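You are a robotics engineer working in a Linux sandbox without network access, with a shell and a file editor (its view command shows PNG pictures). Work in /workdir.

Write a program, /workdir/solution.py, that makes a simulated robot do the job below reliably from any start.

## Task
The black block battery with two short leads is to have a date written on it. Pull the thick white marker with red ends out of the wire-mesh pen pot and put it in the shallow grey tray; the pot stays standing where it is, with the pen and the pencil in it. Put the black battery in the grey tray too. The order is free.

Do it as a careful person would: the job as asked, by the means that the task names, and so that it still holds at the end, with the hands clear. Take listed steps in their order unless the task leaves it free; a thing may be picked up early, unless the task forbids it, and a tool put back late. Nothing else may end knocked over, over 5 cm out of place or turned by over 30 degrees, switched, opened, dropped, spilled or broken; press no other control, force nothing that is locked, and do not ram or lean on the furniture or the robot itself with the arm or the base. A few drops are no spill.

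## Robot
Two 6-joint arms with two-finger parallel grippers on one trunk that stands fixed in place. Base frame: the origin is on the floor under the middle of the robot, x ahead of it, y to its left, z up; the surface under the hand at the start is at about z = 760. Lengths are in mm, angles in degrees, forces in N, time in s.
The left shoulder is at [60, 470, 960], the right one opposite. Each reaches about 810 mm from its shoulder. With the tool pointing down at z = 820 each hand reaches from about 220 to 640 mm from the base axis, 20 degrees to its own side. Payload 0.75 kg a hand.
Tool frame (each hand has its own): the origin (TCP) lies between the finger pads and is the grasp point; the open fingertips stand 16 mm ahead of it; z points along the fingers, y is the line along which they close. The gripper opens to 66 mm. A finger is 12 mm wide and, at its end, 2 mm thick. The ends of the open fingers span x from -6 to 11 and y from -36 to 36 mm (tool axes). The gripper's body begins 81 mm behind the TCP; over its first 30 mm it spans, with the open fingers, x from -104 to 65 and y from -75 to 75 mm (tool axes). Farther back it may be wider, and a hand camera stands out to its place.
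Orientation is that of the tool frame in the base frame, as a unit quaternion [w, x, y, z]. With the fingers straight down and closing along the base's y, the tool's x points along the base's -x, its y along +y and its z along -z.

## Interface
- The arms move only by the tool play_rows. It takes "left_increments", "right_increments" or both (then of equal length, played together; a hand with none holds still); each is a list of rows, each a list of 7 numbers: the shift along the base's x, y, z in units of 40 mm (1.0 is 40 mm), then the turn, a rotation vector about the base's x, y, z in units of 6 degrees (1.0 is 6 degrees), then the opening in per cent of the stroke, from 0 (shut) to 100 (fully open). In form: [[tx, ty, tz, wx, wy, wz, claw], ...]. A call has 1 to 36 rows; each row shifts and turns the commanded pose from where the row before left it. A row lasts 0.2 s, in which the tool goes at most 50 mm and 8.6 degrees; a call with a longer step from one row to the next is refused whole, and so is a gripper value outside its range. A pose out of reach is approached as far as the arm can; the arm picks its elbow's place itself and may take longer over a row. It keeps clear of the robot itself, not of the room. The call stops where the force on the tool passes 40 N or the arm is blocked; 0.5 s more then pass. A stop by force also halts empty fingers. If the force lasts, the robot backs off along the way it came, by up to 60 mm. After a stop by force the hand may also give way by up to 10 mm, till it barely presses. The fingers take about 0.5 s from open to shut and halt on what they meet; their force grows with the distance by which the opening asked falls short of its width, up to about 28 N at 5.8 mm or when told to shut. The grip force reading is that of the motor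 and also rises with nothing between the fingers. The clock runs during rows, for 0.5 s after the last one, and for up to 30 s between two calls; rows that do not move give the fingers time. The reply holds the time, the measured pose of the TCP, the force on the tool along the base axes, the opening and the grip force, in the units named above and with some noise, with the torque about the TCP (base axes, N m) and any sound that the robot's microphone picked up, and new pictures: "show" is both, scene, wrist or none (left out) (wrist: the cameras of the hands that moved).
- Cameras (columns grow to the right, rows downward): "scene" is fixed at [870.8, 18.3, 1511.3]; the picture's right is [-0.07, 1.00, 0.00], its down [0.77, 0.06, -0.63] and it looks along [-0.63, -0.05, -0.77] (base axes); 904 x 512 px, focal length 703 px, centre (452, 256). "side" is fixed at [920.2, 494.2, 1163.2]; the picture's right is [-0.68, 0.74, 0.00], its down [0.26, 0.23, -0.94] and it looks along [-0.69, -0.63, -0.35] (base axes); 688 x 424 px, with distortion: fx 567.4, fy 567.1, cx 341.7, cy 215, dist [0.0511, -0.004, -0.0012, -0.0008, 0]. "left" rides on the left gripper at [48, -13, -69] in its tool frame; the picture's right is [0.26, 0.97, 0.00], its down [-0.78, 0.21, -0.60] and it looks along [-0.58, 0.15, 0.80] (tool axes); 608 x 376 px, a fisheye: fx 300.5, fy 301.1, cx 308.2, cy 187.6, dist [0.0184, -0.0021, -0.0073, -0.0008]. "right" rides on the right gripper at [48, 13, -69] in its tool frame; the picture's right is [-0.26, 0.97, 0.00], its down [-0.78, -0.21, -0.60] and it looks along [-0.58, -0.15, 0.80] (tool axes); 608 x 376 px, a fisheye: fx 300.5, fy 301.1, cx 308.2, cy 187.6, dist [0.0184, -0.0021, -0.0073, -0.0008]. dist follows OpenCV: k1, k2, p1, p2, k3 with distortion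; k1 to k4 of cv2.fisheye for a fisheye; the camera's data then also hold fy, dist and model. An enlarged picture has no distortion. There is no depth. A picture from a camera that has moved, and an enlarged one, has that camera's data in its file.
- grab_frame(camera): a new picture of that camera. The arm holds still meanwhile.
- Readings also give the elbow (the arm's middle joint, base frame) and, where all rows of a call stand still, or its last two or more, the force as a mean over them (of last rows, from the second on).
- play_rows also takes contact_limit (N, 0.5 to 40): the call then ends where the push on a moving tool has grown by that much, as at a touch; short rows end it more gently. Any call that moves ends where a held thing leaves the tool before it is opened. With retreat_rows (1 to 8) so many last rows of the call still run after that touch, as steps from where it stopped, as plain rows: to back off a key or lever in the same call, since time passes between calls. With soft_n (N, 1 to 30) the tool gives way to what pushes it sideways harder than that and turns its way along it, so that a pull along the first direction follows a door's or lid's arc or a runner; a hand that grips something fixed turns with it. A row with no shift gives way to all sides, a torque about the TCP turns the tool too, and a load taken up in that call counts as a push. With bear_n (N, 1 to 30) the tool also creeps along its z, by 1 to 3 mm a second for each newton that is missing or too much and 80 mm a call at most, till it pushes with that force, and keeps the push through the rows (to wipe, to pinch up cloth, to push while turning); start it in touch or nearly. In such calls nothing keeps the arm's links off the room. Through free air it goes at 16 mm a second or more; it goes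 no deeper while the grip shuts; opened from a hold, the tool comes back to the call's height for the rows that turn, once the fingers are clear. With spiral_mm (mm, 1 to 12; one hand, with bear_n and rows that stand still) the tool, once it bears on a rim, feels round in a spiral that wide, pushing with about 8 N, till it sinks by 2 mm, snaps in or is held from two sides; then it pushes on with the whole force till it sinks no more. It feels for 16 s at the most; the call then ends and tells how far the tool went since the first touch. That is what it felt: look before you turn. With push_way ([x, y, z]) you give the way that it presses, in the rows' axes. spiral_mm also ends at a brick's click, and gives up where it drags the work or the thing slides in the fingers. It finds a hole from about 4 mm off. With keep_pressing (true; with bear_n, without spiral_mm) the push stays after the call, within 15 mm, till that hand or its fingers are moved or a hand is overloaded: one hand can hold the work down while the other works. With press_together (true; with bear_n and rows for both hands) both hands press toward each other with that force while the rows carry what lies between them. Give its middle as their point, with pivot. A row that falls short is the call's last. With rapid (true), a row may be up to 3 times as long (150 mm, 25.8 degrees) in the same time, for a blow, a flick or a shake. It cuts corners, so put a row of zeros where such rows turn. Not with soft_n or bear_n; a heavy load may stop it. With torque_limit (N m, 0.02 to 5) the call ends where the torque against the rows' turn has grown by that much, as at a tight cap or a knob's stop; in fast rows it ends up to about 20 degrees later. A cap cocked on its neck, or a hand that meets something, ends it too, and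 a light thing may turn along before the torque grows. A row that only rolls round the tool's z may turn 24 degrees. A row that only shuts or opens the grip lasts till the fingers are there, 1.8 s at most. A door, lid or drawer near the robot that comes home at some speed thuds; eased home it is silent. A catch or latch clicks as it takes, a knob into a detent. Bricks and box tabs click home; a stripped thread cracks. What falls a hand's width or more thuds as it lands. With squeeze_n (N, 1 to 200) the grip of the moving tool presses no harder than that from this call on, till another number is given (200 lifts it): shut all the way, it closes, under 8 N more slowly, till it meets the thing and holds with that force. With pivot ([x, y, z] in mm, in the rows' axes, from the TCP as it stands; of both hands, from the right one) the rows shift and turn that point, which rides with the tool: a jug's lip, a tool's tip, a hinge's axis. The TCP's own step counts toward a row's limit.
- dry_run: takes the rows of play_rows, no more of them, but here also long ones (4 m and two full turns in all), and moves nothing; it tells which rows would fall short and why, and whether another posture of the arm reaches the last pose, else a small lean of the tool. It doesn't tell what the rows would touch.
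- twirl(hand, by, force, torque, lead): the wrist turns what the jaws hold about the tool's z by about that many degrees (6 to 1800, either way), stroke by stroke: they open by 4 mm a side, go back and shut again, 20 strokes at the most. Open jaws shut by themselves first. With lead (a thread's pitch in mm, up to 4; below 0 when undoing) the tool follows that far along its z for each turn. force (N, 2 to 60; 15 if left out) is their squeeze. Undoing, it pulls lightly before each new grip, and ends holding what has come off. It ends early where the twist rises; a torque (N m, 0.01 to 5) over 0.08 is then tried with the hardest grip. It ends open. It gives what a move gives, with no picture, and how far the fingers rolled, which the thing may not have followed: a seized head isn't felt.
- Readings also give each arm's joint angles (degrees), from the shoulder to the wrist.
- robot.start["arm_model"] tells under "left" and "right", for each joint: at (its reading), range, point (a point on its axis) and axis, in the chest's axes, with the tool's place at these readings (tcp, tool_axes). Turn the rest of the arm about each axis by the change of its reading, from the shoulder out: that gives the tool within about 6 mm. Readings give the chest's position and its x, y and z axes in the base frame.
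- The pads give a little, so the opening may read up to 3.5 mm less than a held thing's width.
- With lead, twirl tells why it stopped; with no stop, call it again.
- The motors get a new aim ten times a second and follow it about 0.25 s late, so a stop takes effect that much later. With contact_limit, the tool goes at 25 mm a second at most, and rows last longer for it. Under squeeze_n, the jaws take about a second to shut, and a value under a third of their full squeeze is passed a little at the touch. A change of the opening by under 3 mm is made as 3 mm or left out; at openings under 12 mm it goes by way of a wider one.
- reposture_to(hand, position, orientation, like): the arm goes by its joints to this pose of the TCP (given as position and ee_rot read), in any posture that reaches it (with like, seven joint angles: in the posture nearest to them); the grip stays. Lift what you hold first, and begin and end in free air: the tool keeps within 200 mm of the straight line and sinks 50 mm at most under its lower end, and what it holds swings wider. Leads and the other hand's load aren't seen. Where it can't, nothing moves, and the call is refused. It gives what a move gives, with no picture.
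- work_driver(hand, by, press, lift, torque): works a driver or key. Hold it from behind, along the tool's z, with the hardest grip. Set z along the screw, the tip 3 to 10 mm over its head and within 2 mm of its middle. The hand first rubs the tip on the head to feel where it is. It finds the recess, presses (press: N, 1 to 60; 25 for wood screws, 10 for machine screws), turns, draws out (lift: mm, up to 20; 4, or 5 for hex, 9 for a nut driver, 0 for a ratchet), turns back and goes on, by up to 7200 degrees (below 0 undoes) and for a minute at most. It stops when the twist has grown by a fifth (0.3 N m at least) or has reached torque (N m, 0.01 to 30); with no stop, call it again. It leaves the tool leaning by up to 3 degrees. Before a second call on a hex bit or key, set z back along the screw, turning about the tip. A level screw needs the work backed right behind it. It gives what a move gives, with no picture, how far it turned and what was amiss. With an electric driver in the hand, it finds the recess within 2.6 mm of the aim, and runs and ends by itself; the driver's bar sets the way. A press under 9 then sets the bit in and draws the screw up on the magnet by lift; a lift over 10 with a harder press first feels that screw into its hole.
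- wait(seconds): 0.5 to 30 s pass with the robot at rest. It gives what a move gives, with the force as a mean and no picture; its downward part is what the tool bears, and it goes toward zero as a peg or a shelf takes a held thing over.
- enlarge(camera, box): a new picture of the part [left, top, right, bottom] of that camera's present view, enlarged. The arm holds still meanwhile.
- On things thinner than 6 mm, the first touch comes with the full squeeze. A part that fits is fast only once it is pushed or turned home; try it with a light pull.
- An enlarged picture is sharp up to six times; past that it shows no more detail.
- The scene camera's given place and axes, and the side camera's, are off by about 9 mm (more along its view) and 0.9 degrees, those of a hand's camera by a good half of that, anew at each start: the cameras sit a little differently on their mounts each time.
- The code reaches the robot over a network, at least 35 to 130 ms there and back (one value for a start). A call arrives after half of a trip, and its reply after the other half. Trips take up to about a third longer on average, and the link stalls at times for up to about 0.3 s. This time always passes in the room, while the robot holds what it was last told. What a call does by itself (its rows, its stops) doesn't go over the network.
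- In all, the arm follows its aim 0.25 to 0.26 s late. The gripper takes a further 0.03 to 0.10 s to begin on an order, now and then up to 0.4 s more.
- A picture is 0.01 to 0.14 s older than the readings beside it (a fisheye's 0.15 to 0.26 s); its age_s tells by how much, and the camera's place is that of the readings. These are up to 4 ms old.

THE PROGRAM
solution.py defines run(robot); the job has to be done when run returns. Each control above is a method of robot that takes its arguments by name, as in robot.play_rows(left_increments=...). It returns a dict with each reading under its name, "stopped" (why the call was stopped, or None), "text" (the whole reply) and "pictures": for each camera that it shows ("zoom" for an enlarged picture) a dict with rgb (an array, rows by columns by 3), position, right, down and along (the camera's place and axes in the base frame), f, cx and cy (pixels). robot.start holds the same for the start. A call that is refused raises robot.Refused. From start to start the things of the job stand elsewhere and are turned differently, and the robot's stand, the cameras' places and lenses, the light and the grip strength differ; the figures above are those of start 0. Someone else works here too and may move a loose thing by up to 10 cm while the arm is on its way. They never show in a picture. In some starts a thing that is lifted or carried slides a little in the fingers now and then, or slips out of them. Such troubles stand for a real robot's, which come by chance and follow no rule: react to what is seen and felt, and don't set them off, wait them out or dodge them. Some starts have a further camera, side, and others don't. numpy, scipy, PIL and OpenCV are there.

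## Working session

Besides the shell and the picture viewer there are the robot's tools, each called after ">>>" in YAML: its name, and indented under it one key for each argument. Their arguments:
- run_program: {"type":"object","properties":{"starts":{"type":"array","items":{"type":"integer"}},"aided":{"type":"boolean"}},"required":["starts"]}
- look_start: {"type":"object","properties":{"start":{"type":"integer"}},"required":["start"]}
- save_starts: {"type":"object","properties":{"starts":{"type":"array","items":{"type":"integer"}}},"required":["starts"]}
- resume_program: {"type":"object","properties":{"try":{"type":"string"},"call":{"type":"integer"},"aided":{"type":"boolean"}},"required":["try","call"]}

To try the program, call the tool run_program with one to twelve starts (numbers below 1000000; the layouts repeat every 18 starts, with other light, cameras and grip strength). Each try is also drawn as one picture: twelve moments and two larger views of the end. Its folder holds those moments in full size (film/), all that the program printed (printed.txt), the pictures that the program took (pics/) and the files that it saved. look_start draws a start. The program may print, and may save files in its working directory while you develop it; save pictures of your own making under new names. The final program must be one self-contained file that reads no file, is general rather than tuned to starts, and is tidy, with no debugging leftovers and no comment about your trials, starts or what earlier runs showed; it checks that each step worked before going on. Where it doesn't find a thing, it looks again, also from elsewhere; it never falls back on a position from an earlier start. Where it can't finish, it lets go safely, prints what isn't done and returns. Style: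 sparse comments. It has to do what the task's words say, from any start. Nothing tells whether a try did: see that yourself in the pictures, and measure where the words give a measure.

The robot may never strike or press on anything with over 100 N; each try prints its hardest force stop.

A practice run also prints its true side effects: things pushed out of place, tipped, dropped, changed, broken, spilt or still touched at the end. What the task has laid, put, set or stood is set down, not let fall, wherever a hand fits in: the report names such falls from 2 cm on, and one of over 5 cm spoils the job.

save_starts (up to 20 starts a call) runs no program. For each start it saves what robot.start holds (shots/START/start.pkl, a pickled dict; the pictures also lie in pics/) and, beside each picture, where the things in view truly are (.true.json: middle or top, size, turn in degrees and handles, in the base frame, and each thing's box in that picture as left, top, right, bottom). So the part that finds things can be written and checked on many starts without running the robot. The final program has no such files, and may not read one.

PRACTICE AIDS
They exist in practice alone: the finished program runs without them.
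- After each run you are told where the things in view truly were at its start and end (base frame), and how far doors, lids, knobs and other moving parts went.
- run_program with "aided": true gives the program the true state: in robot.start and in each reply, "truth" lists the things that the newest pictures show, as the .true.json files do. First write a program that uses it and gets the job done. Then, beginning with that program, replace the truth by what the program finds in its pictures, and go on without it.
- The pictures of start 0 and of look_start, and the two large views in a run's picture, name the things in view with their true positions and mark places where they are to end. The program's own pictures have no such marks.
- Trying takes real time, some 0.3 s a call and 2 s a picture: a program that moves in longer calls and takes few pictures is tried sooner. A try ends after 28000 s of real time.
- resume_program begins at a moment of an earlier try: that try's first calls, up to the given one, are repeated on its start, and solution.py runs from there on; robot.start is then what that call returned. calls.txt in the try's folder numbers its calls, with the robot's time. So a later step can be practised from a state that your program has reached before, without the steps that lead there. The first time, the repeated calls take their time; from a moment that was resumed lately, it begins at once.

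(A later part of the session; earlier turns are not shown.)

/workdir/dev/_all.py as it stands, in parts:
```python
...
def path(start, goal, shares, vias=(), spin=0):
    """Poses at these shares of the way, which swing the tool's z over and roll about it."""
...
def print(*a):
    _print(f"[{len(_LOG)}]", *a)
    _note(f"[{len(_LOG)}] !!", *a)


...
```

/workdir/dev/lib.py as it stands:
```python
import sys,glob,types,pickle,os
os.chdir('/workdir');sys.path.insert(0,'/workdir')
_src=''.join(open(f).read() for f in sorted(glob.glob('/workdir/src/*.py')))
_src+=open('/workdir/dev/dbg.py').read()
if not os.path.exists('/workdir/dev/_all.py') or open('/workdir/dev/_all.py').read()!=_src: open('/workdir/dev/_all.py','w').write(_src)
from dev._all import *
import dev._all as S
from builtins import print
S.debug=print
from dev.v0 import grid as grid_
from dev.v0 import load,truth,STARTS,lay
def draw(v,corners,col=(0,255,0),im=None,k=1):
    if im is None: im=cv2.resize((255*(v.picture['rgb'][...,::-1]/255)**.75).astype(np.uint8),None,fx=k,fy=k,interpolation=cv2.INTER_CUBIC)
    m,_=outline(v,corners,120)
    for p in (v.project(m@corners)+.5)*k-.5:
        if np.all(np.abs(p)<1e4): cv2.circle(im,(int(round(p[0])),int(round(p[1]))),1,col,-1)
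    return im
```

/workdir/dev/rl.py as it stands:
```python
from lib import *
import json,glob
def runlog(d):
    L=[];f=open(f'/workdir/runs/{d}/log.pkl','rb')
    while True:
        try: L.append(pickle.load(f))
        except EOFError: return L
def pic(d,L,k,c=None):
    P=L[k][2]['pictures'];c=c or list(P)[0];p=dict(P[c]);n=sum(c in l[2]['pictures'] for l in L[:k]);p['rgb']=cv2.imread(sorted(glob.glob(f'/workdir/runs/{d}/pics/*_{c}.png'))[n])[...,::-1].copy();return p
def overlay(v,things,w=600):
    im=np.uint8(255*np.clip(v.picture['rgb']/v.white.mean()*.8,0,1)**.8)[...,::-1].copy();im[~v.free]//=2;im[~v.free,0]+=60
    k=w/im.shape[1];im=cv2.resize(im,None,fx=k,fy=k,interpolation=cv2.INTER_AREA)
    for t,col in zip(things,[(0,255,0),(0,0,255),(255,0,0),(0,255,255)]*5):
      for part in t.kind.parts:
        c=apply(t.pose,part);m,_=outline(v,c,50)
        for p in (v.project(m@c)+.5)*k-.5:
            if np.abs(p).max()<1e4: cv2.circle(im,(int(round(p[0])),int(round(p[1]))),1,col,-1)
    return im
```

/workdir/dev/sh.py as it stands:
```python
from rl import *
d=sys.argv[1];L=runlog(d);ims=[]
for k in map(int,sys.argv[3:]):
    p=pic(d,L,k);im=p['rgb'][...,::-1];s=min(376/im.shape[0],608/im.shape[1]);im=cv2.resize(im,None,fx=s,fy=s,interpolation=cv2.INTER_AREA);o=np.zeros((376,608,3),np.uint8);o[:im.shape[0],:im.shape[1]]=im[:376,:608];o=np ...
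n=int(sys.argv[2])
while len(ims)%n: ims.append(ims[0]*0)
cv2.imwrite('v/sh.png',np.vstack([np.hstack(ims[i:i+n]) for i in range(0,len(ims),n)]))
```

>>> run_program:
  starts: [10,11,12,13,14,15,16,17]
  aided: true

```text
start 10: the program ran to its end; ended at 206 s after 111 calls; force stops 0; side effects: none; picture: runs/014_start10/film.png
truly, at the start (base frame, mm): marker pen middle [522.0, 17.0, 831.0], turned 17.0 degrees; parts tray top [449.0, 204.0, 764.0], turned -122.0 degrees; torch battery middle [445.0, -150.0, 770.0], turned -88.0 degrees; pen middle [519.0, -28.0, 835.0], turned 92.0 degrees; pencil middle [548.0, -16.0, 849.0], turned 151.0 degrees; pen pot middle [520.0, 0.0, 809.0], turned -90.0 degrees; parts tray middle [449.0, 204.0, 772.0], turned -122.0 degrees; stylus middle [620.0, -300.0, 764.0], turned 75.0 degrees; torch reflector middle [711.0, -157.0, 777.0], turned -58.0 degrees
truly, at the end (base frame, mm): marker pen middle [493.0, 198.0, 774.0], turned -108.0 degrees; parts tray top [445.0, 204.0, 764.0], turned -120.0 degrees; torch battery middle [409.0, 204.0, 774.0], turned 151.0 degrees; block battery middle [605.0, -479.0, 768.0], turned 82.0 degrees; stylus middle [620.0, -300.0, 764.0], turned 75.0 degrees
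truly, parts that move: red clip jaw turns from 0 (shut) to 14 (open) degrees: -0 at the start, -0 to -0 on the way, -0 at the end; volume knob turns from 0 (shut) to 270 (open) degrees: 70 at the start, 70 to 70 on the way, 70 at the end; bass knob turns from -135 (shut) to 135 (open) degrees: -0 at the start, -0 to -0 on the way, -0 at the end; treble knob turns from -135 (shut) to 135 (open) degrees: 50 at the start, 50 to 50 on the way, 50 at the end; pocket torch switch slides from 0 (shut) to 6 (open) mm: -0 at the start, -0 to -0 on the way, -0 at the end; cell tester sliding contact slides from 0 (shut) to 12 (open) mm: 0 at the start, 0 to 0 on the way, 0 at the end
[13] Trying again: the battery is not before the fingers
[111] Both lie in the tray.

start 11: the program ran to its end; ended at 110 s after 57 calls; force stops 0; side effects: none; picture: runs/014_start11/film.png
truly, at the start (base frame, mm): marker pen middle [422.0, 17.0, 831.0], turned 17.0 degrees; parts tray top [374.0, 152.0, 764.0], turned 172.0 degrees; torch battery middle [471.0, -134.0, 770.0], turned -126.0 degrees; pen middle [419.0, -28.0, 835.0], turned 92.0 degrees; pencil middle [448.0, -16.0, 849.0], turned 151.0 degrees; pen pot middle [420.0, 0.0, 809.0], turned -90.0 degrees; parts tray middle [374.0, 152.0, 772.0], turned 172.0 degrees; stylus middle [520.0, -301.0, 764.0], turned 75.0 degrees; torch reflector middle [611.0, -157.0, 777.0], turned -58.0 degrees; torch tail cap middle [570.0, 320.0, 844.0], turned -90.0 degrees; black lamp wire middle [639.0, -137.0, 782.0]; treble knob middle [549.0, 152.0, 771.0], turned to 50.0 degrees (shut -135.0, open 135.0); yellow lamp wire middle [645.0, -147.0, 779.0]; red lamp wire middle [648.0, -150.0, 781.0]; bass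 knob middle [554.0, 133.0, 771.0], turned to -0.0 degrees (shut -135.0, open 135.0); red clip jaw middle [630.0, -79.0, 767.0], turned to -0.0 degrees (shut 0.0, open 14.0)
truly, at the end (base frame, mm): marker pen middle [389.0, 161.0, 774.0], turned 165.0 degrees; parts tray top [369.0, 144.0, 764.0], turned 172.0 degrees; torch battery middle [336.0, 132.0, 774.0], turned -99.0 degrees; block battery middle [505.0, -479.0, 768.0], turned 82.0 degrees; stylus middle [520.0, -301.0, 764.0], turned 75.0 degrees; glass fuse middle [506.0, -560.0, 763.0], turned -75.0 degrees; rechargeable cell middle [555.0, 592.0, 771.0], turned -91.0 degrees; cell tester sliding contact middle [590.0, 495.0, 790.0], slid to 0.0 (shut 0.0, open 12.0); rechargeable cell middle [555.0, 660.0, 771.0], turned -95.0 degrees; red probe middle [562.0, -516.0, 765.0], turned 90.0 degrees; torch tail cap middle [570.0, 320.0, 844.0], turned -90.0 degrees; cell tray middle [585.0, 625.0, 767.0], turned -90.0 degrees; circuit board middle [605.0, -395.0, 767.0], turned -84.0 degrees; pocket torch switch middle [555.0, 320.0, 802.0], slid to -0.0 (shut 0.0, open 6.0); rechargeable cell middle [611.0, 592.0, 771.0], turned -83.0 degrees; cell tester middle [610.0, 455.0, 776.0], turned -90.0 degrees
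truly, parts that move: treble knob turns from -135 (shut) to 135 (open) degrees: 50 at the start, 50 to 50 on the way, 50 at the end; bass knob turns from -135 (shut) to 135 (open) degrees: -0 at the start, -0 to -0 on the way, -0 at the end; red clip jaw turns from 0 (shut) to 14 (open) degrees: -0 at the start, -0 to -0 on the way, -0 at the end; volume knob turns from 0 (shut) to 270 (open) degrees: 70 at the start, 70 to 70 on the way, 70 at the end; pocket torch switch slides from 0 (shut) to 6 (open) mm: -0 at the start, -0 to -0 on the way, -0 at the end; cell tester sliding contact slides from 0 (shut) to 12 (open) mm: 0 at the start, 0 to 0 on the way, 0 at the end
[57] Both lie in the tray.

start 12: the program ran to its end; ended at 162 s after 85 calls; force stops 0; side effects: none; picture: runs/014_start12/film.png
truly, at the start (base frame, mm): marker pen middle [472.0, 16.0, 831.0], turned 17.0 degrees; parts tray top [411.0, 194.0, 764.0], turned -92.0 degrees; torch battery middle [477.0, -130.0, 770.0], turned -4.0 degrees; pen middle [469.0, -28.0, 835.0], turned 92.0 degrees; pencil middle [498.0, -16.0, 849.0], turned 151.0 degrees; parts tray middle [411.0, 194.0, 772.0], turned -92.0 degrees; torch tail cap middle [620.0, 320.0, 844.0], turned -90.0 degrees; pocket torch switch middle [605.0, 320.0, 802.0], slid to -0.0 (shut 0.0, open 6.0); pen pot middle [470.0, 0.0, 809.0], turned -90.0 degrees; pocket torch middle [620.0, 320.0, 798.0], turned -90.0 degrees; treble knob middle [599.0, 152.0, 771.0], turned to 50.0 degrees (shut -135.0, open 135.0); bass knob middle [604.0, 133.0, 771.0], turned to -0.0 degrees (shut -135.0, open 135.0); volume knob middle [608.0, 114.0, 771.0], turned to 70.0 degrees (shut 0.0, open 270.0); amplifier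 middle [657.0, 145.0, 770.0], turned 102.0 degrees; amplifier power plug middle [713.0, 181.0, 770.0], turned 102.0 degrees; cell tester sliding contact middle [640.0, 495.0, 790.0], slid to 0.0 (shut 0.0, open 12.0)
truly, at the end (base frame, mm): marker pen middle [434.0, 198.0, 773.0], turned -84.0 degrees; parts tray top [401.0, 197.0, 764.0], turned -91.0 degrees; torch battery middle [393.0, 162.0, 774.0], turned -1.0 degrees; sponge middle [420.0, 700.0, 776.0]; block battery middle [555.0, -479.0, 768.0], turned 82.0 degrees; stylus middle [570.0, -301.0, 764.0], turned 75.0 degrees; rechargeable cell middle [605.0, 592.0, 771.0], turned -91.0 degrees; cell tester sliding contact middle [640.0, 495.0, 790.0], slid to 0.0 (shut 0.0, open 12.0); rechargeable cell middle [605.0, 660.0, 771.0], turned -95.0 degrees; torch tail cap middle [620.0, 320.0, 844.0], turned -90.0 degrees; red probe middle [612.0, -516.0, 765.0], turned 90.0 degrees; pocket torch switch middle [605.0, 320.0, 802.0], slid to -0.0 (shut 0.0, open 6.0); cell tray middle [635.0, 625.0, 767.0], turned -90.0 degrees
truly, parts that move: pocket torch switch slides from 0 (shut) to 6 (open) mm: -0 at the start, -0 to -0 on the way, -0 at the end; treble knob turns from -135 (shut) to 135 (open) degrees: 50 at the start, 50 to 50 on the way, 50 at the end; bass knob turns from -135 (shut) to 135 (open) degrees: -0 at the start, -0 to -0 on the way, -0 at the end; volume knob turns from 0 (shut) to 270 (open) degrees: 70 at the start, 70 to 70 on the way, 70 at the end; cell tester sliding contact slides from 0 (shut) to 12 (open) mm: 0 at the start, 0 to 0 on the way, 0 at the end; red clip jaw turns from 0 (shut) to 14 (open) degrees: -0 at the start, -0 to -0 on the way, -0 at the end; phone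 power button slides from 0 (shut) to 0 (open) mm: -0 at the start, -0 to -0 on the way, -0 at the end; phone volume down button slides from 0 (shut) to 0 (open) mm: -0 at the start, -0 to -0 on the way, -0 at the end
[85] Both lie in the tray.

start 13: the program ran to its end; ended at 133 s after 75 calls; force stops 0; side effects: none; picture: runs/014_start13/film.png
truly, at the start (base frame, mm): marker pen middle [422.0, -33.0, 831.0], turned 17.0 degrees; parts tray top [326.0, 136.0, 764.0], turned 123.0 degrees; torch battery middle [472.0, -151.0, 770.0], turned -115.0 degrees; pen middle [419.0, -78.0, 835.0], turned 92.0 degrees; pencil middle [448.0, -66.0, 849.0], turned 151.0 degrees; pen pot middle [420.0, -50.0, 809.0], turned -90.0 degrees; parts tray middle [326.0, 136.0, 772.0], turned 123.0 degrees; torch tail cap middle [570.0, 270.0, 844.0], turned -90.0 degrees; treble knob middle [549.0, 102.0, 771.0], turned to 50.0 degrees (shut -135.0, open 135.0); bass knob middle [554.0, 83.0, 771.0], turned to -0.0 degrees (shut -135.0, open 135.0); volume knob middle [558.0, 64.0, 771.0], turned to 70.0 degrees (shut 0.0, open 270.0); pocket torch middle [570.0, 270.0, 798.0], turned -90.0 degrees; amplifier middle [607.0, 95.0, 770.0], turned 102.0 degrees; torch reflector middle [611.0, -207.0, 777.0], turned -58.0 degrees; phone middle [601.0, -14.0, 764.0], turned -78.0 degrees; stylus middle [520.0, -351.0, 764.0], turned 75.0 degrees
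truly, at the end (base frame, mm): marker pen middle [318.0, 126.0, 773.0], turned -74.0 degrees; parts tray top [326.0, 129.0, 764.0], turned 122.0 degrees; torch battery middle [364.0, 126.0, 774.0], turned -111.0 degrees; sponge middle [370.0, 650.0, 776.0]; rechargeable cell middle [555.0, 542.0, 771.0], turned -91.0 degrees; block battery middle [505.0, -529.0, 768.0], turned 82.0 degrees; glass fuse middle [506.0, -610.0, 763.0], turned -75.0 degrees; rechargeable cell middle [555.0, 610.0, 771.0], turned -95.0 degrees; cell tester sliding contact middle [590.0, 445.0, 790.0], slid to 0.0 (shut 0.0, open 12.0); cell tray middle [585.0, 575.0, 767.0], turned -90.0 degrees; red probe middle [562.0, -566.0, 765.0], turned 90.0 degrees; rechargeable cell middle [611.0, 542.0, 771.0], turned -83.0 degrees; rechargeable cell middle [611.0, 610.0, 771.0], turned -87.0 degrees; torch tail cap middle [570.0, 270.0, 844.0], turned -90.0 degrees; cell tester middle [610.0, 405.0, 776.0], turned -90.0 degrees; red probe lead middle [557.0, -748.0, 766.0]
truly, parts that move: treble knob turns from -135 (shut) to 135 (open) degrees: 50 at the start, 50 to 50 on the way, 50 at the end; bass knob turns from -135 (shut) to 135 (open) degrees: -0 at the start, -0 to -0 on the way, -0 at the end; volume knob turns from 0 (shut) to 270 (open) degrees: 70 at the start, 70 to 70 on the way, 70 at the end; cell tester sliding contact slides from 0 (shut) to 12 (open) mm: 0 at the start, 0 to 0 on the way, 0 at the end; red clip jaw turns from 0 (shut) to 14 (open) degrees: -0 at the start, -0 to -0 on the way, -0 at the end; torch slide switch slides from 0 (shut) to 4 (open) mm: 0 at the start, 0 to 0 on the way, 0 at the end; phone power button slides from 0 (shut) to 0 (open) mm: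 -0 at the start, -0 to -0 on the way, -0 at the end
[15] Trying again: the battery is not before the fingers
[75] Both lie in the tray.

start 14: the program ran to its end; ended at 157 s after 81 calls; force stops 0; side effects: none; picture: runs/014_start14/film.png
truly, at the start (base frame, mm): marker pen middle [422.0, -83.0, 831.0], turned 17.0 degrees; parts tray top [410.0, 135.0, 764.0], turned -50.0 degrees; torch battery middle [390.0, -196.0, 770.0], turned -157.0 degrees; pen middle [419.0, -128.0, 835.0], turned 92.0 degrees; pencil middle [448.0, -116.0, 849.0], turned 151.0 degrees; pen pot middle [420.0, -100.0, 809.0], turned -90.0 degrees; parts tray middle [410.0, 135.0, 772.0], turned -50.0 degrees; torch tail cap middle [570.0, 220.0, 844.0], turned -90.0 degrees; pocket torch switch middle [555.0, 220.0, 802.0], slid to -0.0 (shut 0.0, open 6.0); treble knob middle [549.0, 52.0, 771.0], turned to 50.0 degrees (shut -135.0, open 135.0); bass knob middle [554.0, 33.0, 771.0], turned to -0.0 degrees (shut -135.0, open 135.0); pocket torch middle [570.0, 220.0, 798.0], turned -90.0 degrees; volume knob middle [558.0, 14.0, 771.0], turned to 70.0 degrees (shut 0.0, open 270.0); torch reflector middle [611.0, -257.0, 777.0], turned -58.0 degrees; stylus middle [520.0, -401.0, 764.0], turned 75.0 degrees; phone middle [601.0, -64.0, 764.0], turned -78.0 degrees
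truly, at the end (base frame, mm): marker pen middle [437.0, 152.0, 773.0], turned -45.0 degrees; parts tray top [403.0, 132.0, 764.0], turned -49.0 degrees; torch battery middle [429.0, 89.0, 774.0], turned -141.0 degrees; sponge middle [370.0, 600.0, 776.0]; block battery middle [505.0, -579.0, 768.0], turned 82.0 degrees; stylus middle [520.0, -401.0, 764.0], turned 75.0 degrees; rechargeable cell middle [555.0, 560.0, 771.0], turned -95.0 degrees; rechargeable cell middle [555.0, 492.0, 771.0], turned -91.0 degrees; cell tray middle [585.0, 525.0, 767.0], turned -90.0 degrees; circuit board middle [605.0, -495.0, 767.0], turned -84.0 degrees; red probe middle [562.0, -616.0, 765.0], turned 90.0 degrees; cell tester sliding contact middle [590.0, 395.0, 790.0], slid to 0.0 (shut 0.0, open 12.0); rechargeable cell middle [611.0, 560.0, 771.0], turned -87.0 degrees; rechargeable cell middle [611.0, 492.0, 771.0], turned -83.0 degrees; pen middle [419.0, -128.0, 835.0], turned 92.0 degrees; pencil middle [448.0, -116.0, 849.0], turned 151.0 degrees
truly, parts that move: pocket torch switch slides from 0 (shut) to 6 (open) mm: -0 at the start, -0 to -0 on the way, -0 at the end; treble knob turns from -135 (shut) to 135 (open) degrees: 50 at the start, 50 to 50 on the way, 50 at the end; bass knob turns from -135 (shut) to 135 (open) degrees: -0 at the start, -0 to -0 on the way, -0 at the end; volume knob turns from 0 (shut) to 270 (open) degrees: 70 at the start, 70 to 70 on the way, 70 at the end; cell tester sliding contact slides from 0 (shut) to 12 (open) mm: 0 at the start, 0 to 0 on the way, 0 at the end; red clip jaw turns from 0 (shut) to 14 (open) degrees: -0 at the start, -0 to -0 on the way, -0 at the end; phone power button slides from 0 (shut) to 0 (open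) mm: -0 at the start, -0 to -0 on the way, -0 at the end
[18] Trying again: the fingers did not close on the battery
[81] Both lie in the tray.

start 15: the program ran to its end; ended at 134 s after 70 calls; force stops 0; side effects: none; picture: runs/014_start15/film.png
truly, at the start (base frame, mm): marker pen middle [422.0, -83.0, 831.0], turned 17.0 degrees; parts tray top [390.0, 178.0, 764.0], turned -48.0 degrees; torch battery middle [329.0, -168.0, 770.0], turned 105.0 degrees; pen middle [419.0, -128.0, 835.0], turned 92.0 degrees; pencil middle [448.0, -116.0, 849.0], turned 151.0 degrees; pen pot middle [420.0, -100.0, 809.0], turned -90.0 degrees; parts tray middle [390.0, 178.0, 772.0], turned -48.0 degrees; torch tail cap middle [570.0, 220.0, 844.0], turned -90.0 degrees; treble knob middle [549.0, 52.0, 771.0], turned to 50.0 degrees (shut -135.0, open 135.0); pocket torch switch middle [555.0, 220.0, 802.0], slid to -0.0 (shut 0.0, open 6.0); bass knob middle [554.0, 33.0, 771.0], turned to -0.0 degrees (shut -135.0, open 135.0); volume knob middle [558.0, 14.0, 771.0], turned to 70.0 degrees (shut 0.0, open 270.0); pocket torch middle [570.0, 220.0, 798.0], turned -90.0 degrees; amplifier middle [607.0, 45.0, 770.0], turned 103.0 degrees
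truly, at the end (base frame, mm): marker pen middle [415.0, 183.0, 774.0], turned -36.0 degrees; parts tray top [390.0, 184.0, 764.0], turned -49.0 degrees; torch battery middle [396.0, 154.0, 774.0], turned 38.0 degrees; sponge middle [370.0, 600.0, 776.0]; rechargeable cell middle [555.0, 492.0, 771.0], turned -91.0 degrees; stylus middle [520.0, -400.0, 764.0], turned 75.0 degrees; block battery middle [505.0, -579.0, 768.0], turned 82.0 degrees; cell tray middle [585.0, 525.0, 767.0], turned -90.0 degrees; cell tester sliding contact middle [590.0, 395.0, 790.0], slid to 0.0 (shut 0.0, open 12.0); rechargeable cell middle [611.0, 560.0, 771.0], turned -87.0 degrees; rechargeable cell middle [611.0, 492.0, 771.0], turned -83.0 degrees; circuit board middle [605.0, -495.0, 767.0], turned -84.0 degrees; pen middle [419.0, -128.0, 835.0], turned 92.0 degrees; red probe middle [562.0, -616.0, 765.0], turned 90.0 degrees; pencil middle [448.0, -116.0, 849.0], turned 151.0 degrees; cell tester middle [610.0, 355.0, 776.0], turned -90.0 degrees
truly, parts that move: treble knob turns from -135 (shut) to 135 (open) degrees: 50 at the start, 50 to 50 on the way, 50 at the end; pocket torch switch slides from 0 (shut) to 6 (open) mm: -0 at the start, -0 to -0 on the way, -0 at the end; bass knob turns from -135 (shut) to 135 (open) degrees: -0 at the start, -0 to -0 on the way, -0 at the end; volume knob turns from 0 (shut) to 270 (open) degrees: 70 at the start, 70 to 70 on the way, 70 at the end; red clip jaw turns from 0 (shut) to 14 (open) degrees: -0 at the start, -0 to -0 on the way, -0 at the end; phone power button slides from 0 (shut) to 0 (open) mm: -0 at the start, -0 to -0 on the way, -0 at the end; phone volume down button slides from 0 (shut) to 0 (open) mm: -0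 at the start, -0 to -0 on the way, -0 at the end; cell tester sliding contact slides from 0 (shut) to 12 (open) mm: 0 at the start, 0 to 0 on the way, 0 at the end
[70] Both lie in the tray.

start 16: the program crashed; ended at 58 s after 30 calls; force stops 2, the hardest at 40 N; side effects: torch battery is still touched; picture: runs/014_start16/film.png
truly, at the start (base frame, mm): marker pen middle [522.0, 16.0, 831.0], turned 17.0 degrees; parts tray top [406.0, 203.0, 764.0], turned -132.0 degrees; torch battery middle [411.0, -168.0, 770.0], turned -174.0 degrees; pen middle [519.0, -28.0, 835.0], turned 92.0 degrees; pencil middle [548.0, -16.0, 849.0], turned 151.0 degrees; pen pot middle [520.0, 0.0, 809.0], turned -90.0 degrees; parts tray middle [406.0, 203.0, 772.0], turned -132.0 degrees; stylus middle [620.0, -301.0, 764.0], turned 75.0 degrees; treble knob middle [649.0, 152.0, 771.0], turned to 50.0 degrees (shut -135.0, open 135.0); bass knob middle [654.0, 133.0, 771.0], turned to -0.0 degrees (shut -135.0, open 135.0); volume knob middle [658.0, 114.0, 771.0], turned to 70.0 degrees (shut 0.0, open 270.0); torch reflector middle [711.0, -157.0, 777.0], turned -58.0 degrees; torch tail cap middle [670.0, 320.0, 844.0], turned -90.0 degrees; phone middle [701.0, 36.0, 764.0], turned -78.0 degrees; red clip jaw middle [730.0, -79.0, 767.0], turned to -0.0 degrees (shut 0.0, open 14.0)
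truly, at the end (base frame, mm): marker pen middle [522.0, 16.0, 831.0], turned 17.0 degrees; parts tray top [406.0, 203.0, 764.0], turned -132.0 degrees; torch battery middle [409.0, 155.0, 795.0], turned 41.0 degrees; parts tray middle [406.0, 203.0, 772.0], turned -132.0 degrees; pen pot middle [520.0, 0.0, 809.0], turned -90.0 degrees; pen middle [519.0, -28.0, 835.0], turned 92.0 degrees; pencil middle [548.0, -16.0, 849.0], turned 151.0 degrees; treble knob middle [649.0, 152.0, 771.0], turned to 50.0 degrees (shut -135.0, open 135.0); bass knob middle [654.0, 133.0, 771.0], turned to -0.0 degrees (shut -135.0, open 135.0); volume knob middle [658.0, 114.0, 771.0], turned to 70.0 degrees (shut 0.0, open 270.0); amplifier middle [707.0, 145.0, 770.0], turned 102.0 degrees; phone middle [701.0, 36.0, 764.0], turned -78.0 degrees; torch tail cap middle [670.0, 320.0, 844.0], turned -90.0 degrees; pocket torch middle [670.0, 320.0, 798.0], turned -90.0 degrees; black test lead middle [800.0, 54.0, 765.0]; torch reflector middle [711.0, -157.0, 777.0], turned -58.0 degrees
truly, parts that move: treble knob turns from -135 (shut) to 135 (open) degrees: 50 at the start, 50 to 50 on the way, 50 at the end; bass knob turns from -135 (shut) to 135 (open) degrees: -0 at the start, -0 to -0 on the way, -0 at the end; volume knob turns from 0 (shut) to 270 (open) degrees: 70 at the start, 70 to 70 on the way, 70 at the end; red clip jaw turns from 0 (shut) to 14 (open) degrees: -0 at the start, -0 to -0 on the way, -0 at the end; small black clip jaw turns from 0 (shut) to 14 (open) degrees: -0 at the start, -0 to -0 on the way, -0 at the end
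[10] Trying again: the battery is not before the fingers
[29] Trying again: the right arm was stopped on its way
Traceback (most recent call last):
  File "solution.py", line 1186, in work
    self.place(grip, places)
    ~~~~~~~~~~^^^^^^^^^^^^^^
  File "solution.py", line 1152, in place
    arm.travel(raised(goal, 50), obstacles(self.things))
    ~~~~~~~~~~^^^^^^^^^^^^^^^^^^^^^^^^^^^^^^^^^^^^^^^^^^
  File "solution.py", line 673, in travel
    self.settle(goal, within, step=28, **choice)
    ~~~~~~~~~~~^^^^^^^^^^^^^^^^^^^^^^^^^^^^^^^^^
  File "solution.py", line 641, in settle
    raise Setback(f"the {self.side} arm was stopped on its way")
<run_path>.Setback: the right arm was stopped on its way

During handling of the above exception, another exception occurred:

Traceback (most recent call last):
  File "solution.py", line 1200, in run
    job.work()
    ~~~~~~~~^^
  File "solution.py", line 1192, in work
    self.let_go(arm)
    ~~~~~~~~~~~^^^^^
  File "solution.py", line 1168, in let_go
    arm.set_down(raised(arm.pose, TABLE - lowest(arm.pose @ arm.held.pose, body_box(arm.held.kind))))
    ~~~~~~~~~~~~^^^^^^^^^^^^^^^^^^^^^^^^^^^^^^^^^^^^^^^^^^^^^^^^^^^^^^^^^^^^^^^^^^^^^^^^^^^^^^^^^^^^^
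  File "solution.py", line 687, in set_down
    self.settle(raised(goal, 26), 5, 2, step=8)
    ~~~~~~~~~~~^^^^^^^^^^^^^^^^^^^^^^^^^^^^^^^^
  File "solution.py", line 641, in settle
    raise Setback(f"the {self.side} arm was stopped on its way")
<run_path>.Setback: the right arm was stopped on its way

start 17: the program ran to its end; ended at 146 s after 81 calls; force stops 0; side effects: none; picture: runs/014_start17/film.png
truly, at the start (base frame, mm): marker pen middle [472.0, -34.0, 831.0], turned 17.0 degrees; parts tray top [432.0, 163.0, 764.0], turned -115.0 degrees; torch battery middle [387.0, -124.0, 770.0], turned -73.0 degrees; pen middle [469.0, -78.0, 835.0], turned 92.0 degrees; pencil middle [498.0, -66.0, 849.0], turned 151.0 degrees; pen pot middle [470.0, -50.0, 809.0], turned -90.0 degrees; parts tray middle [432.0, 163.0, 772.0], turned -115.0 degrees; torch tail cap middle [620.0, 270.0, 844.0], turned -90.0 degrees; treble knob middle [599.0, 102.0, 771.0], turned to 50.0 degrees (shut -135.0, open 135.0); pocket torch switch middle [605.0, 270.0, 802.0], slid to -0.0 (shut 0.0, open 6.0); bass knob middle [604.0, 83.0, 771.0], turned to -0.0 degrees (shut -135.0, open 135.0); volume knob middle [608.0, 64.0, 771.0], turned to 70.0 degrees (shut 0.0, open 270.0); stylus middle [570.0, -351.0, 764.0], turned 75.0 degrees; pocket torch middle [620.0, 270.0, 798.0], turned -90.0 degrees; torch reflector middle [661.0, -207.0, 777.0], turned -58.0 degrees; phone middle [651.0, -14.0, 764.0], turned -78.0 degrees
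truly, at the end (base frame, mm): marker pen middle [401.0, 173.0, 774.0], turned -126.0 degrees; parts tray top [417.0, 155.0, 764.0], turned -113.0 degrees; torch battery middle [407.0, 123.0, 774.0], turned -114.0 degrees; sponge middle [420.0, 650.0, 776.0]; stylus middle [570.0, -351.0, 764.0], turned 75.0 degrees; rechargeable cell middle [605.0, 542.0, 771.0], turned -91.0 degrees; block battery middle [555.0, -529.0, 768.0], turned 82.0 degrees; rechargeable cell middle [605.0, 610.0, 771.0], turned -95.0 degrees; pen middle [469.0, -78.0, 835.0], turned 92.0 degrees; cell tester sliding contact middle [640.0, 445.0, 790.0], slid to 0.0 (shut 0.0, open 12.0); cell tray middle [635.0, 575.0, 767.0], turned -90.0 degrees; pencil middle [498.0, -66.0, 849.0], turned 151.0 degrees; glass fuse middle [556.0, -610.0, 763.0], turned -75.0 degrees; rechargeable cell middle [661.0, 542.0, 771.0], turned -83.0 degrees
truly, parts that move: treble knob turns from -135 (shut) to 135 (open) degrees: 50 at the start, 50 to 50 on the way, 50 at the end; pocket torch switch slides from 0 (shut) to 6 (open) mm: -0 at the start, -0 to -0 on the way, -0 at the end; bass knob turns from -135 (shut) to 135 (open) degrees: -0 at the start, -0 to -0 on the way, -0 at the end; volume knob turns from 0 (shut) to 270 (open) degrees: 70 at the start, 70 to 70 on the way, 70 at the end; red clip jaw turns from 0 (shut) to 14 (open) degrees: -0 at the start, -0 to -0 on the way, -0 at the end; phone power button slides from 0 (shut) to 0 (open) mm: -0 at the start, -0 to -0 on the way, -0 at the end; cell tester sliding contact slides from 0 (shut) to 12 (open) mm: 0 at the start, 0 to 0 on the way, 0 at the end
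[14] Trying again: the fingers did not close on the battery
[81] Both lie in the tray.
```

```bash
cd /workdir && grep -v -e seek -e "seen s" runs/014_start16/trace.txt | tail -22 | cut -c1-190; python - <<'E'
import sys;sys.path.insert(0,'dev')
from rl import *
L=runlog('014_start16')
for k in range(25,31):
    r=L[k][2];print(k,r.get('right_joint angles'),r.get('right_elbow'),r['stopped'])
E
for s in 14 17; do echo == $s; sed -n '1,/Trying again/p' runs/014_start$s/trace.txt | grep -v -e seek -e "seen s" | tail -17 | cut -c1-150; done
```

```text
[19] plan right cost 16 79 tray [ 382. -228.  779.] z [-0.39  0.36 -0.85] y [0.68 0.73 0.  ]
   [20] t36.2 right at [ 416.  -253.3  846.7] err [4.6 1.8 3.9] [-0.1 -0.3  0.1] F [4.4, 0.3, 6.2] w 47.9 sl 101.0 
   [21] t37.4 right at [ 397.  -243.6  812. ] err [-0.8 -1.1 -1.1] [-0.1 -0.3 -0.1] F [4.9, 0.8, 5.7] w 47.9 sl 109.0 
[22] track battery(376,-229,771 yaw136 el1 s0.95) [  4.7 -10.6   1.2] [ 0.8  0.6 -0.9]
[22] miss [-7.6 -3.3 32.2]
   [23] t40.0 right at [ 386.8 -237.8  779.9] err [0.  1.1 0.8] [0.1 0.2 0.3] F [3.8, -0.4, 5.1] w 47.9 sl 100.0 
[24] track battery(377,-231,769 yaw136 el1 s0.95) [ 1.  -2.7 -1. ] [ 1.3  0.6 -0.5]
[24] miss [-3.8 -2.1 -0.5]
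   [25] t42.4 right at [ 386.2 -237.2  780.5] err [-0.4  0.6 -0.2] [ 0.2  0.1 -0.3] F [4.9, 0.7, 6.8] w 21.0 sl 100.0 
[25] width 21.0
      TRUE torch battery [ 354. -239.  799.] yaw 145.0 tilt 2
   [26] t43.9 right at [ 380.4 -239.4  809.2] err [ -5.8  -2.2 -16.3] [-0.7  1.7 -0.1] F [11.2, 3.8, -9.2] w 21.0 sl 109.0 
      TRUE torch battery [ 357. -238.  812.] yaw 145.0 tilt 1
   [27] t44.9 right at [ 383.5 -237.8  822.2] err [-2.7 -0.6 -3.3] [-0.3  0.5  0. ] F [-1.4, -1.1, -9.6] w 21.0 sl 108.0 
[27] travel right [ 384. -238.  822.] [392. 135. 835.] 687.0 ([[388.0, 29.0, 889.0]], -360)
      TRUE torch battery [401. -44. 856.] yaw -77.0 tilt 48
   [28] t50.9 right at [392.3 -43.4 883.5] err [   0.3 -178.7   48.8] [  25.7   61.8 -115.7] F [-13.5, -15.1, 0.1] w 21.0 sl 84.0 
      TRUE torch battery [412. 158. 845.] yaw 40.0 tilt 7
   [29] t56.5 right at [399.5 131.9 857.8] err [ 7.5 -3.4 23.1] [-0.9  1.4 -2.8] F [10.5, 23.0, -3.1] w 20.6 sl -4.0 stopped in row 26 (right hand): the force on the tool passed
[29] !! Trying again: the right arm was stopped on its way
      TRUE torch battery [409. 155. 795.] yaw 41.0 tilt 8
   [30] t58.4 right at [396.9 126.8 809. ] err [-2.6 -5.1  1.3] [-0.8  0.7 -0.2] F [-10.3, -21.6, -3.1] w 20.6 sl 2.0 stopped in row 7 (right hand): the force on the tool passed 
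25 [21.5, 35.6, 0.0, 99.8, 32.9, 63.6, 45.3] [268.0, -388.1, 1169.0] None
26 [21.5, 32.0, 0.0, 99.8, 31.6, 68.2, 48.7] [255.1, -392.9, 1183.0] None
27 [21.5, 30.3, 0.0, 99.6, 31.4, 68.9, 49.0] [247.8, -395.9, 1188.8] None
28 [45.8, 31.7, 0.0, 79.8, 21.0, 55.2, -57.0] [205.0, -321.0, 1184.0] None
29 [64.4, 67.4, 0.0, 19.6, -14.7, 66.1, -149.7] [189.8, -200.1, 1019.9] stopped in row 26 (right hand): the force on the tool passed its limit at 40 N (the readings are from after the stop); the commanded pose is now the measured one
30 [64.4, 66.8, 0.0, 29.7, -15.6, 58.1, -147.1] [189.1, -199.9, 1023.8] stopped in row 7 (right hand): the force on the tool passed its limit at 40 N (the readings are from after the stop); the commanded pose is now the measured one
== 14
[7] plan right cost 39 50 tray [ 382. -192.  783.] z [ 0.53  0.1  -0.84] y [ 0.39 -0.91  0.14]
   [8] t19.6 right at [ 342.4 -198.2  845.9] err [ 0.1  0.7 -0.3] [0.1 0.2 0.4] F [0.2, 1.5, 5.2] w 48.0 sl 29.0 
   [9] t20.8 right at [ 356.4 -198.   813.9] err [-4.6 -2.5 -2.9] [-0.5  0.1  0.4] F [-8.1, -7.0, 6.2] w 48.0 sl 23.0 
   [10] t21.8 right at [ 360.7 -194.1  816.7] err [-0.3  1.4 -0.1] [ 0.1  0.  -0. ] F [-7.1, -8.7, 4.1] w 48.0 sl 23.0 
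[11] track battery(391,-190,771 yaw23 el-0 s0.73) [ 1.8 -0.7  1.4] [-0.2  0.4  0. ]
[11] miss [ 1.   2.9 39.6]
   [12] t24.4 right at [ 384.1 -193.5  783.5] err [-0.1 -1.2  0.3] [-0.3 -0.1 -0.2] F [-7.8, -6.5, 7.0] w 48.0 sl 18.0 
[13] track battery(389,-190,778 yaw22 el0 s0.65) [-1.7 -0.   8. ] [ 0.1  0.  -0.4]
[13] miss [ 3.  -0.6 -7.4]
   [14] t26.3 right at [ 381.3 -194.6  773.8] err [-1.1 -2.3 -9.4] [-0.7  0.9  0.1] F [0.5, -1.7, -5.1] w 48.0 sl 18.0 
   [15] t27.3 right at [ 381.9 -193.   778.7] err [-0.5 -0.7 -4.5] [-0.4  0.2  0.1] F [3.8, 2.3, -10.3] w 48.0 sl 18.0 
   [16] t28.3 right at [ 382.1 -191.9  783.3] err [-0.3  0.4  0.1] [-0.1  0.2  0.1] F [1.1, 1.9, -8.6] w 48.0 sl 18.0 
[17] track battery(388,-190,774 yaw23 el-0 s0.68) [-1.3  0.1  4.3] [-0.   0.2  0.6]
[17] miss [ 1.1  0.6 -3.9]
   [18] t30.7 right at [ 383.5 -191.   781.4] err [1.3 0.7 2.2] [ 0.3 -0.3 -0. ] F [4.4, 7.3, -7.6] w 0.0 sl 18.0 
[18] width 0.0
[18] !! Trying again: the fingers did not close on the battery
== 17
[5] travel right [ 326. -138. 1015.] [ 310. -470. 1030.] 332.0 ([[318.0, -304.0, 1023.0]], 0)
   [6] t7.3 right at [ 313.6 -469.8 1032.2] err [3.7 0.1 2. ] [ 0.5  0.3 -0.1] F [13.5, 0.7, 4.4] w 66.0 sl 81.0 
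[6] travel left [ 323.  147. 1046.] [354. -55. 880.] 263.0 ([[338.0, 46.0, 963.0]], 0)
   [7] t11.3 left at [351.9 -48.8 878. ] err [-2.2  6.5 -1.9] [ 0.3  1.1 -0.1] F [-8.0, 20.0, 1.1] w 66.0 sl 65.0 
[8] mount left [3.7 6.2 0.9] 0.57
[8] plan left cost 33 37 tray [ 370. -104.  789.] z [ 0.38 -0.29 -0.88] y [0.9  0.34 0.28]
   [9] t15.8 left at [341.7 -81.1 856.1] err [0.6 0.8 1. ] [-0.1  0.  -0.5] F [-8.2, 23.4, -0.1] w 48.0 sl 61.0 
   [10] t17.0 left at [350.9 -92.5 823.6] err [-3.6 -0.4 -0.7] [0.1 0.2 0. ] F [-10.1, 22.4, 2.9] w 48.0 sl 50.0 
[11] track battery(371,-105,769 yaw109 el1 s0.71) [-1.4 -0.7 -1. ] [ 0.5  0.7 -2. ]
[11] miss [-0.3  1.9 41.2]
   [12] t19.8 left at [ 368.7 -104.4  787.3] err [ 0.4 -0.1 -1.8] [ 0.3 -0.2  0.4] F [-11.6, 23.5, 4.5] w 48.0 sl 34.0 
[13] track battery(373,-106,768 yaw112 el1 s0.79) [ 2.  -1.5 -2.4] [0.8 0.2 2.9]
[13] miss [-1.2  0.6  1.6]
      TRUE torch battery [ 397. -127.  770.] yaw -78.0 tilt 0
   [14] t22.1 left at [ 370.4 -107.6  793. ] err [ 1.5 -3.   3.1] [-0.5 -0.2 -0. ] F [-0.8, 1.3, 3.1] w 0.0 sl 32.0 
[14] width 0.0
[14] !! Trying again: the fingers did not close on the battery
```

```bash
cd /workdir/dev && grep -h "TRUE torch" ../runs/014_start14/trace.txt | head -3;  grep -h "TRUE torch" ../runs/014_start17/trace.txt | head -3; grep mount ../runs/014_start14/trace.txt; python sh.py 014_start14 3 11 13 17; cp ../v/sh.png ../v/sh1.png; python sh.py 014_start17 3 8 11 13; python -c "
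import cv2,numpy as np
cv2.imwrite('../v/sh.png',cv2.resize(np.vstack([cv2.imread('../v/sh1.png'),cv2.imread('../v/sh.png')]),None,fx=.85,fy=.85,interpolation=cv2.INTER_AREA))"
```

```text
      TRUE torch battery [ 390. -196.  770.] yaw -157.0 tilt 0
      TRUE torch battery [ 387. -199.  800.] yaw -157.0 tilt 1
      TRUE torch battery [ 392. -195.  816.] yaw -157.0 tilt 0
      TRUE torch battery [ 387. -124.  770.] yaw -73.0 tilt 0
      TRUE torch battery [ 397. -127.  770.] yaw -78.0 tilt 0
      TRUE torch battery [ 398. -125.  770.] yaw -80.0 tilt 0
[7] mount right [-4.   0.3 -3.1] 0.67
[53] mount left [ 0.1 -0.7 -5.5] 0.62
```

View /workdir/v/sh.png

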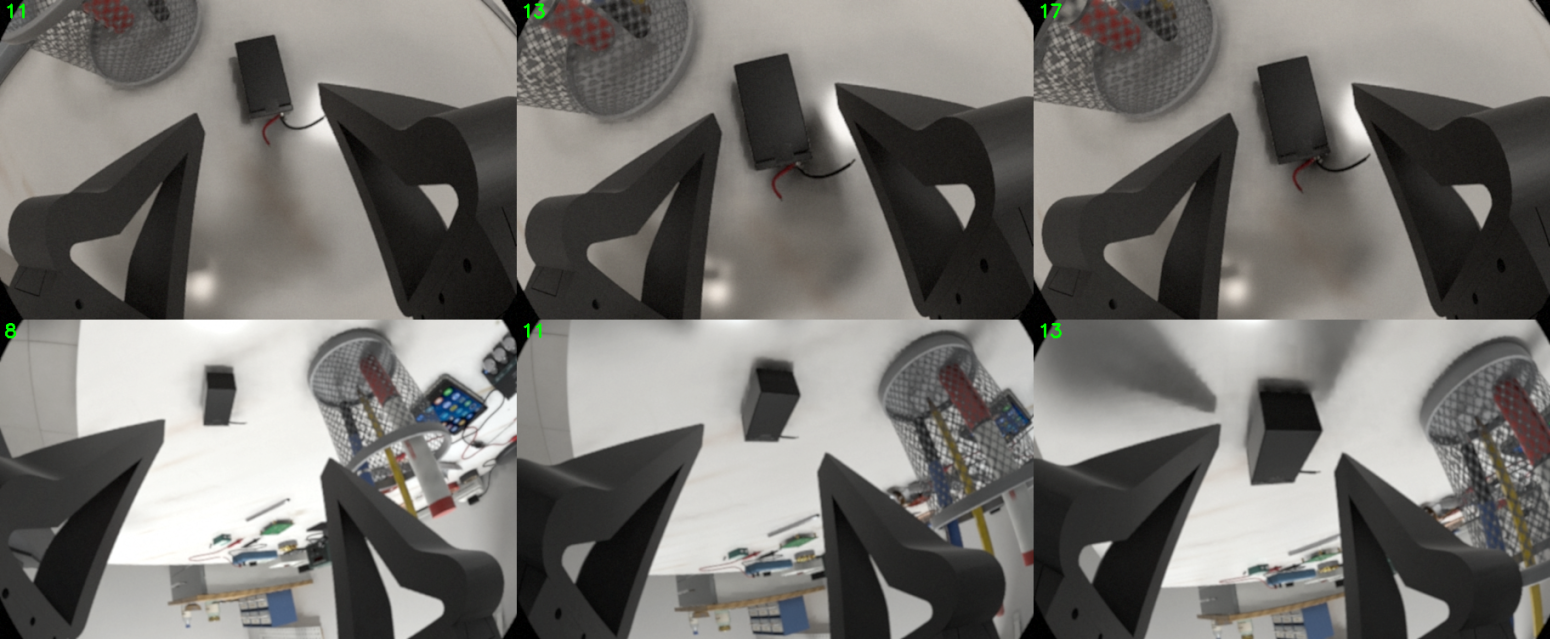

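```bash
cd /workdir && python - <<'E'
import sys;sys.path.insert(0,'dev')
from rl import *
R=[]
for d in sorted(glob.glob('runs/01[0134]_*')):
    L=runlog(d[5:])
    for k,(n,a,r) in enumerate(L):
        if n=='play_rows':
            s='left' if 'left_increments' in a else 'right'
            R.append((norm(r[s+'_force']),d[5:],k,s,r[s+'_joint angles'],r[s+'_force'],bool(r['stopped'])))
R.sort(key=lambda x:-x[0])
for x in R[:14]: print(round(x[0]),*x[1:])
e=np.array([(x[4][3],x[0]) for x in R])
for lo in range(10,130,10):
    m=(e[:,0]>=lo)&(e[:,0]<lo+10)
    if m.any(): print(lo,m.sum(),np.percentile(e[m,1],[50,90,100]).round())
E
```

```text
40 014_start15 19 right [64.2, 61.2, 0.0, 41.8, -17.6, 51.2, -146.9] [17.0, 35.7, -6.4] False
37 014_start17 38 right [58.4, 64.4, 0.0, 33.9, 7.0, 50.1, -13.1] [-20.0, -31.6, 0.9] False
37 014_start15 18 right [64.2, 63.0, 0.0, 32.2, -18.6, 58.3, -148.5] [-16.2, -33.7, -0.6] False
37 014_start17 39 right [58.4, 67.7, 0.0, 30.3, 7.0, 50.8, -13.1] [-20.3, -31.3, 2.5] False
37 014_start17 35 right [60.1, 61.0, 0.0, 36.7, 1.4, 50.1, -7.3] [-18.7, -32.3, 1.3] False
37 014_start12 37 left [61.3, 53.4, 0.0, 59.4, -3.2, 59.4, 22.0] [-17.9, 26.8, 17.5] False
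36 011_start2 70 right [66.3, 59.1, 0.0, 42.9, -26.0, 55.8, -121.7] [13.8, 33.3, -4.3] False
36 014_start11 16 right [63.7, 60.9, 0.0, 34.4, 8.2, 61.6, -19.9] [-16.5, -32.2, -1.3] False
35 011_start1 82 right [63.7, 60.0, 0.0, 35.1, -24.7, 86.0, -97.1] [-14.6, -32.2, -2.0] False
35 014_start11 15 right [64.0, 59.1, 0.0, 35.2, 8.1, 60.8, -19.7] [-15.7, -31.2, -2.4] False
35 014_start15 22 right [64.2, 59.6, 0.0, 42.6, -16.7, 48.2, -147.5] [15.5, 30.5, -4.7] False
34 011_start2 71 right [64.4, 55.9, 0.0, 49.2, -20.7, 48.6, -138.9] [13.8, 30.7, -4.9] False
34 011_start3 120 left [37.6, 57.6, 0.0, 46.0, 2.9, 100.7, 7.8] [27.1, -19.9, -4.9] False
34 014_start12 38 left [61.2, 53.4, 0.0, 59.4, -3.1, 59.4, 22.0] [-16.3, 24.8, 16.5] False
10 5 [15. 24. 25.]
20 7 [24. 31. 32.]
30 22 [29. 37. 37.]
40 117 [17. 30. 40.]
50 221 [10. 27. 37.]
60 336 [12. 22. 29.]
70 246 [16. 21. 25.]
80 122 [10. 19. 21.]
90 103 [10. 17. 19.]
100 157 [11. 16. 18.]
110 180 [10. 14. 19.]
120 47 [11. 13. 14.]
```

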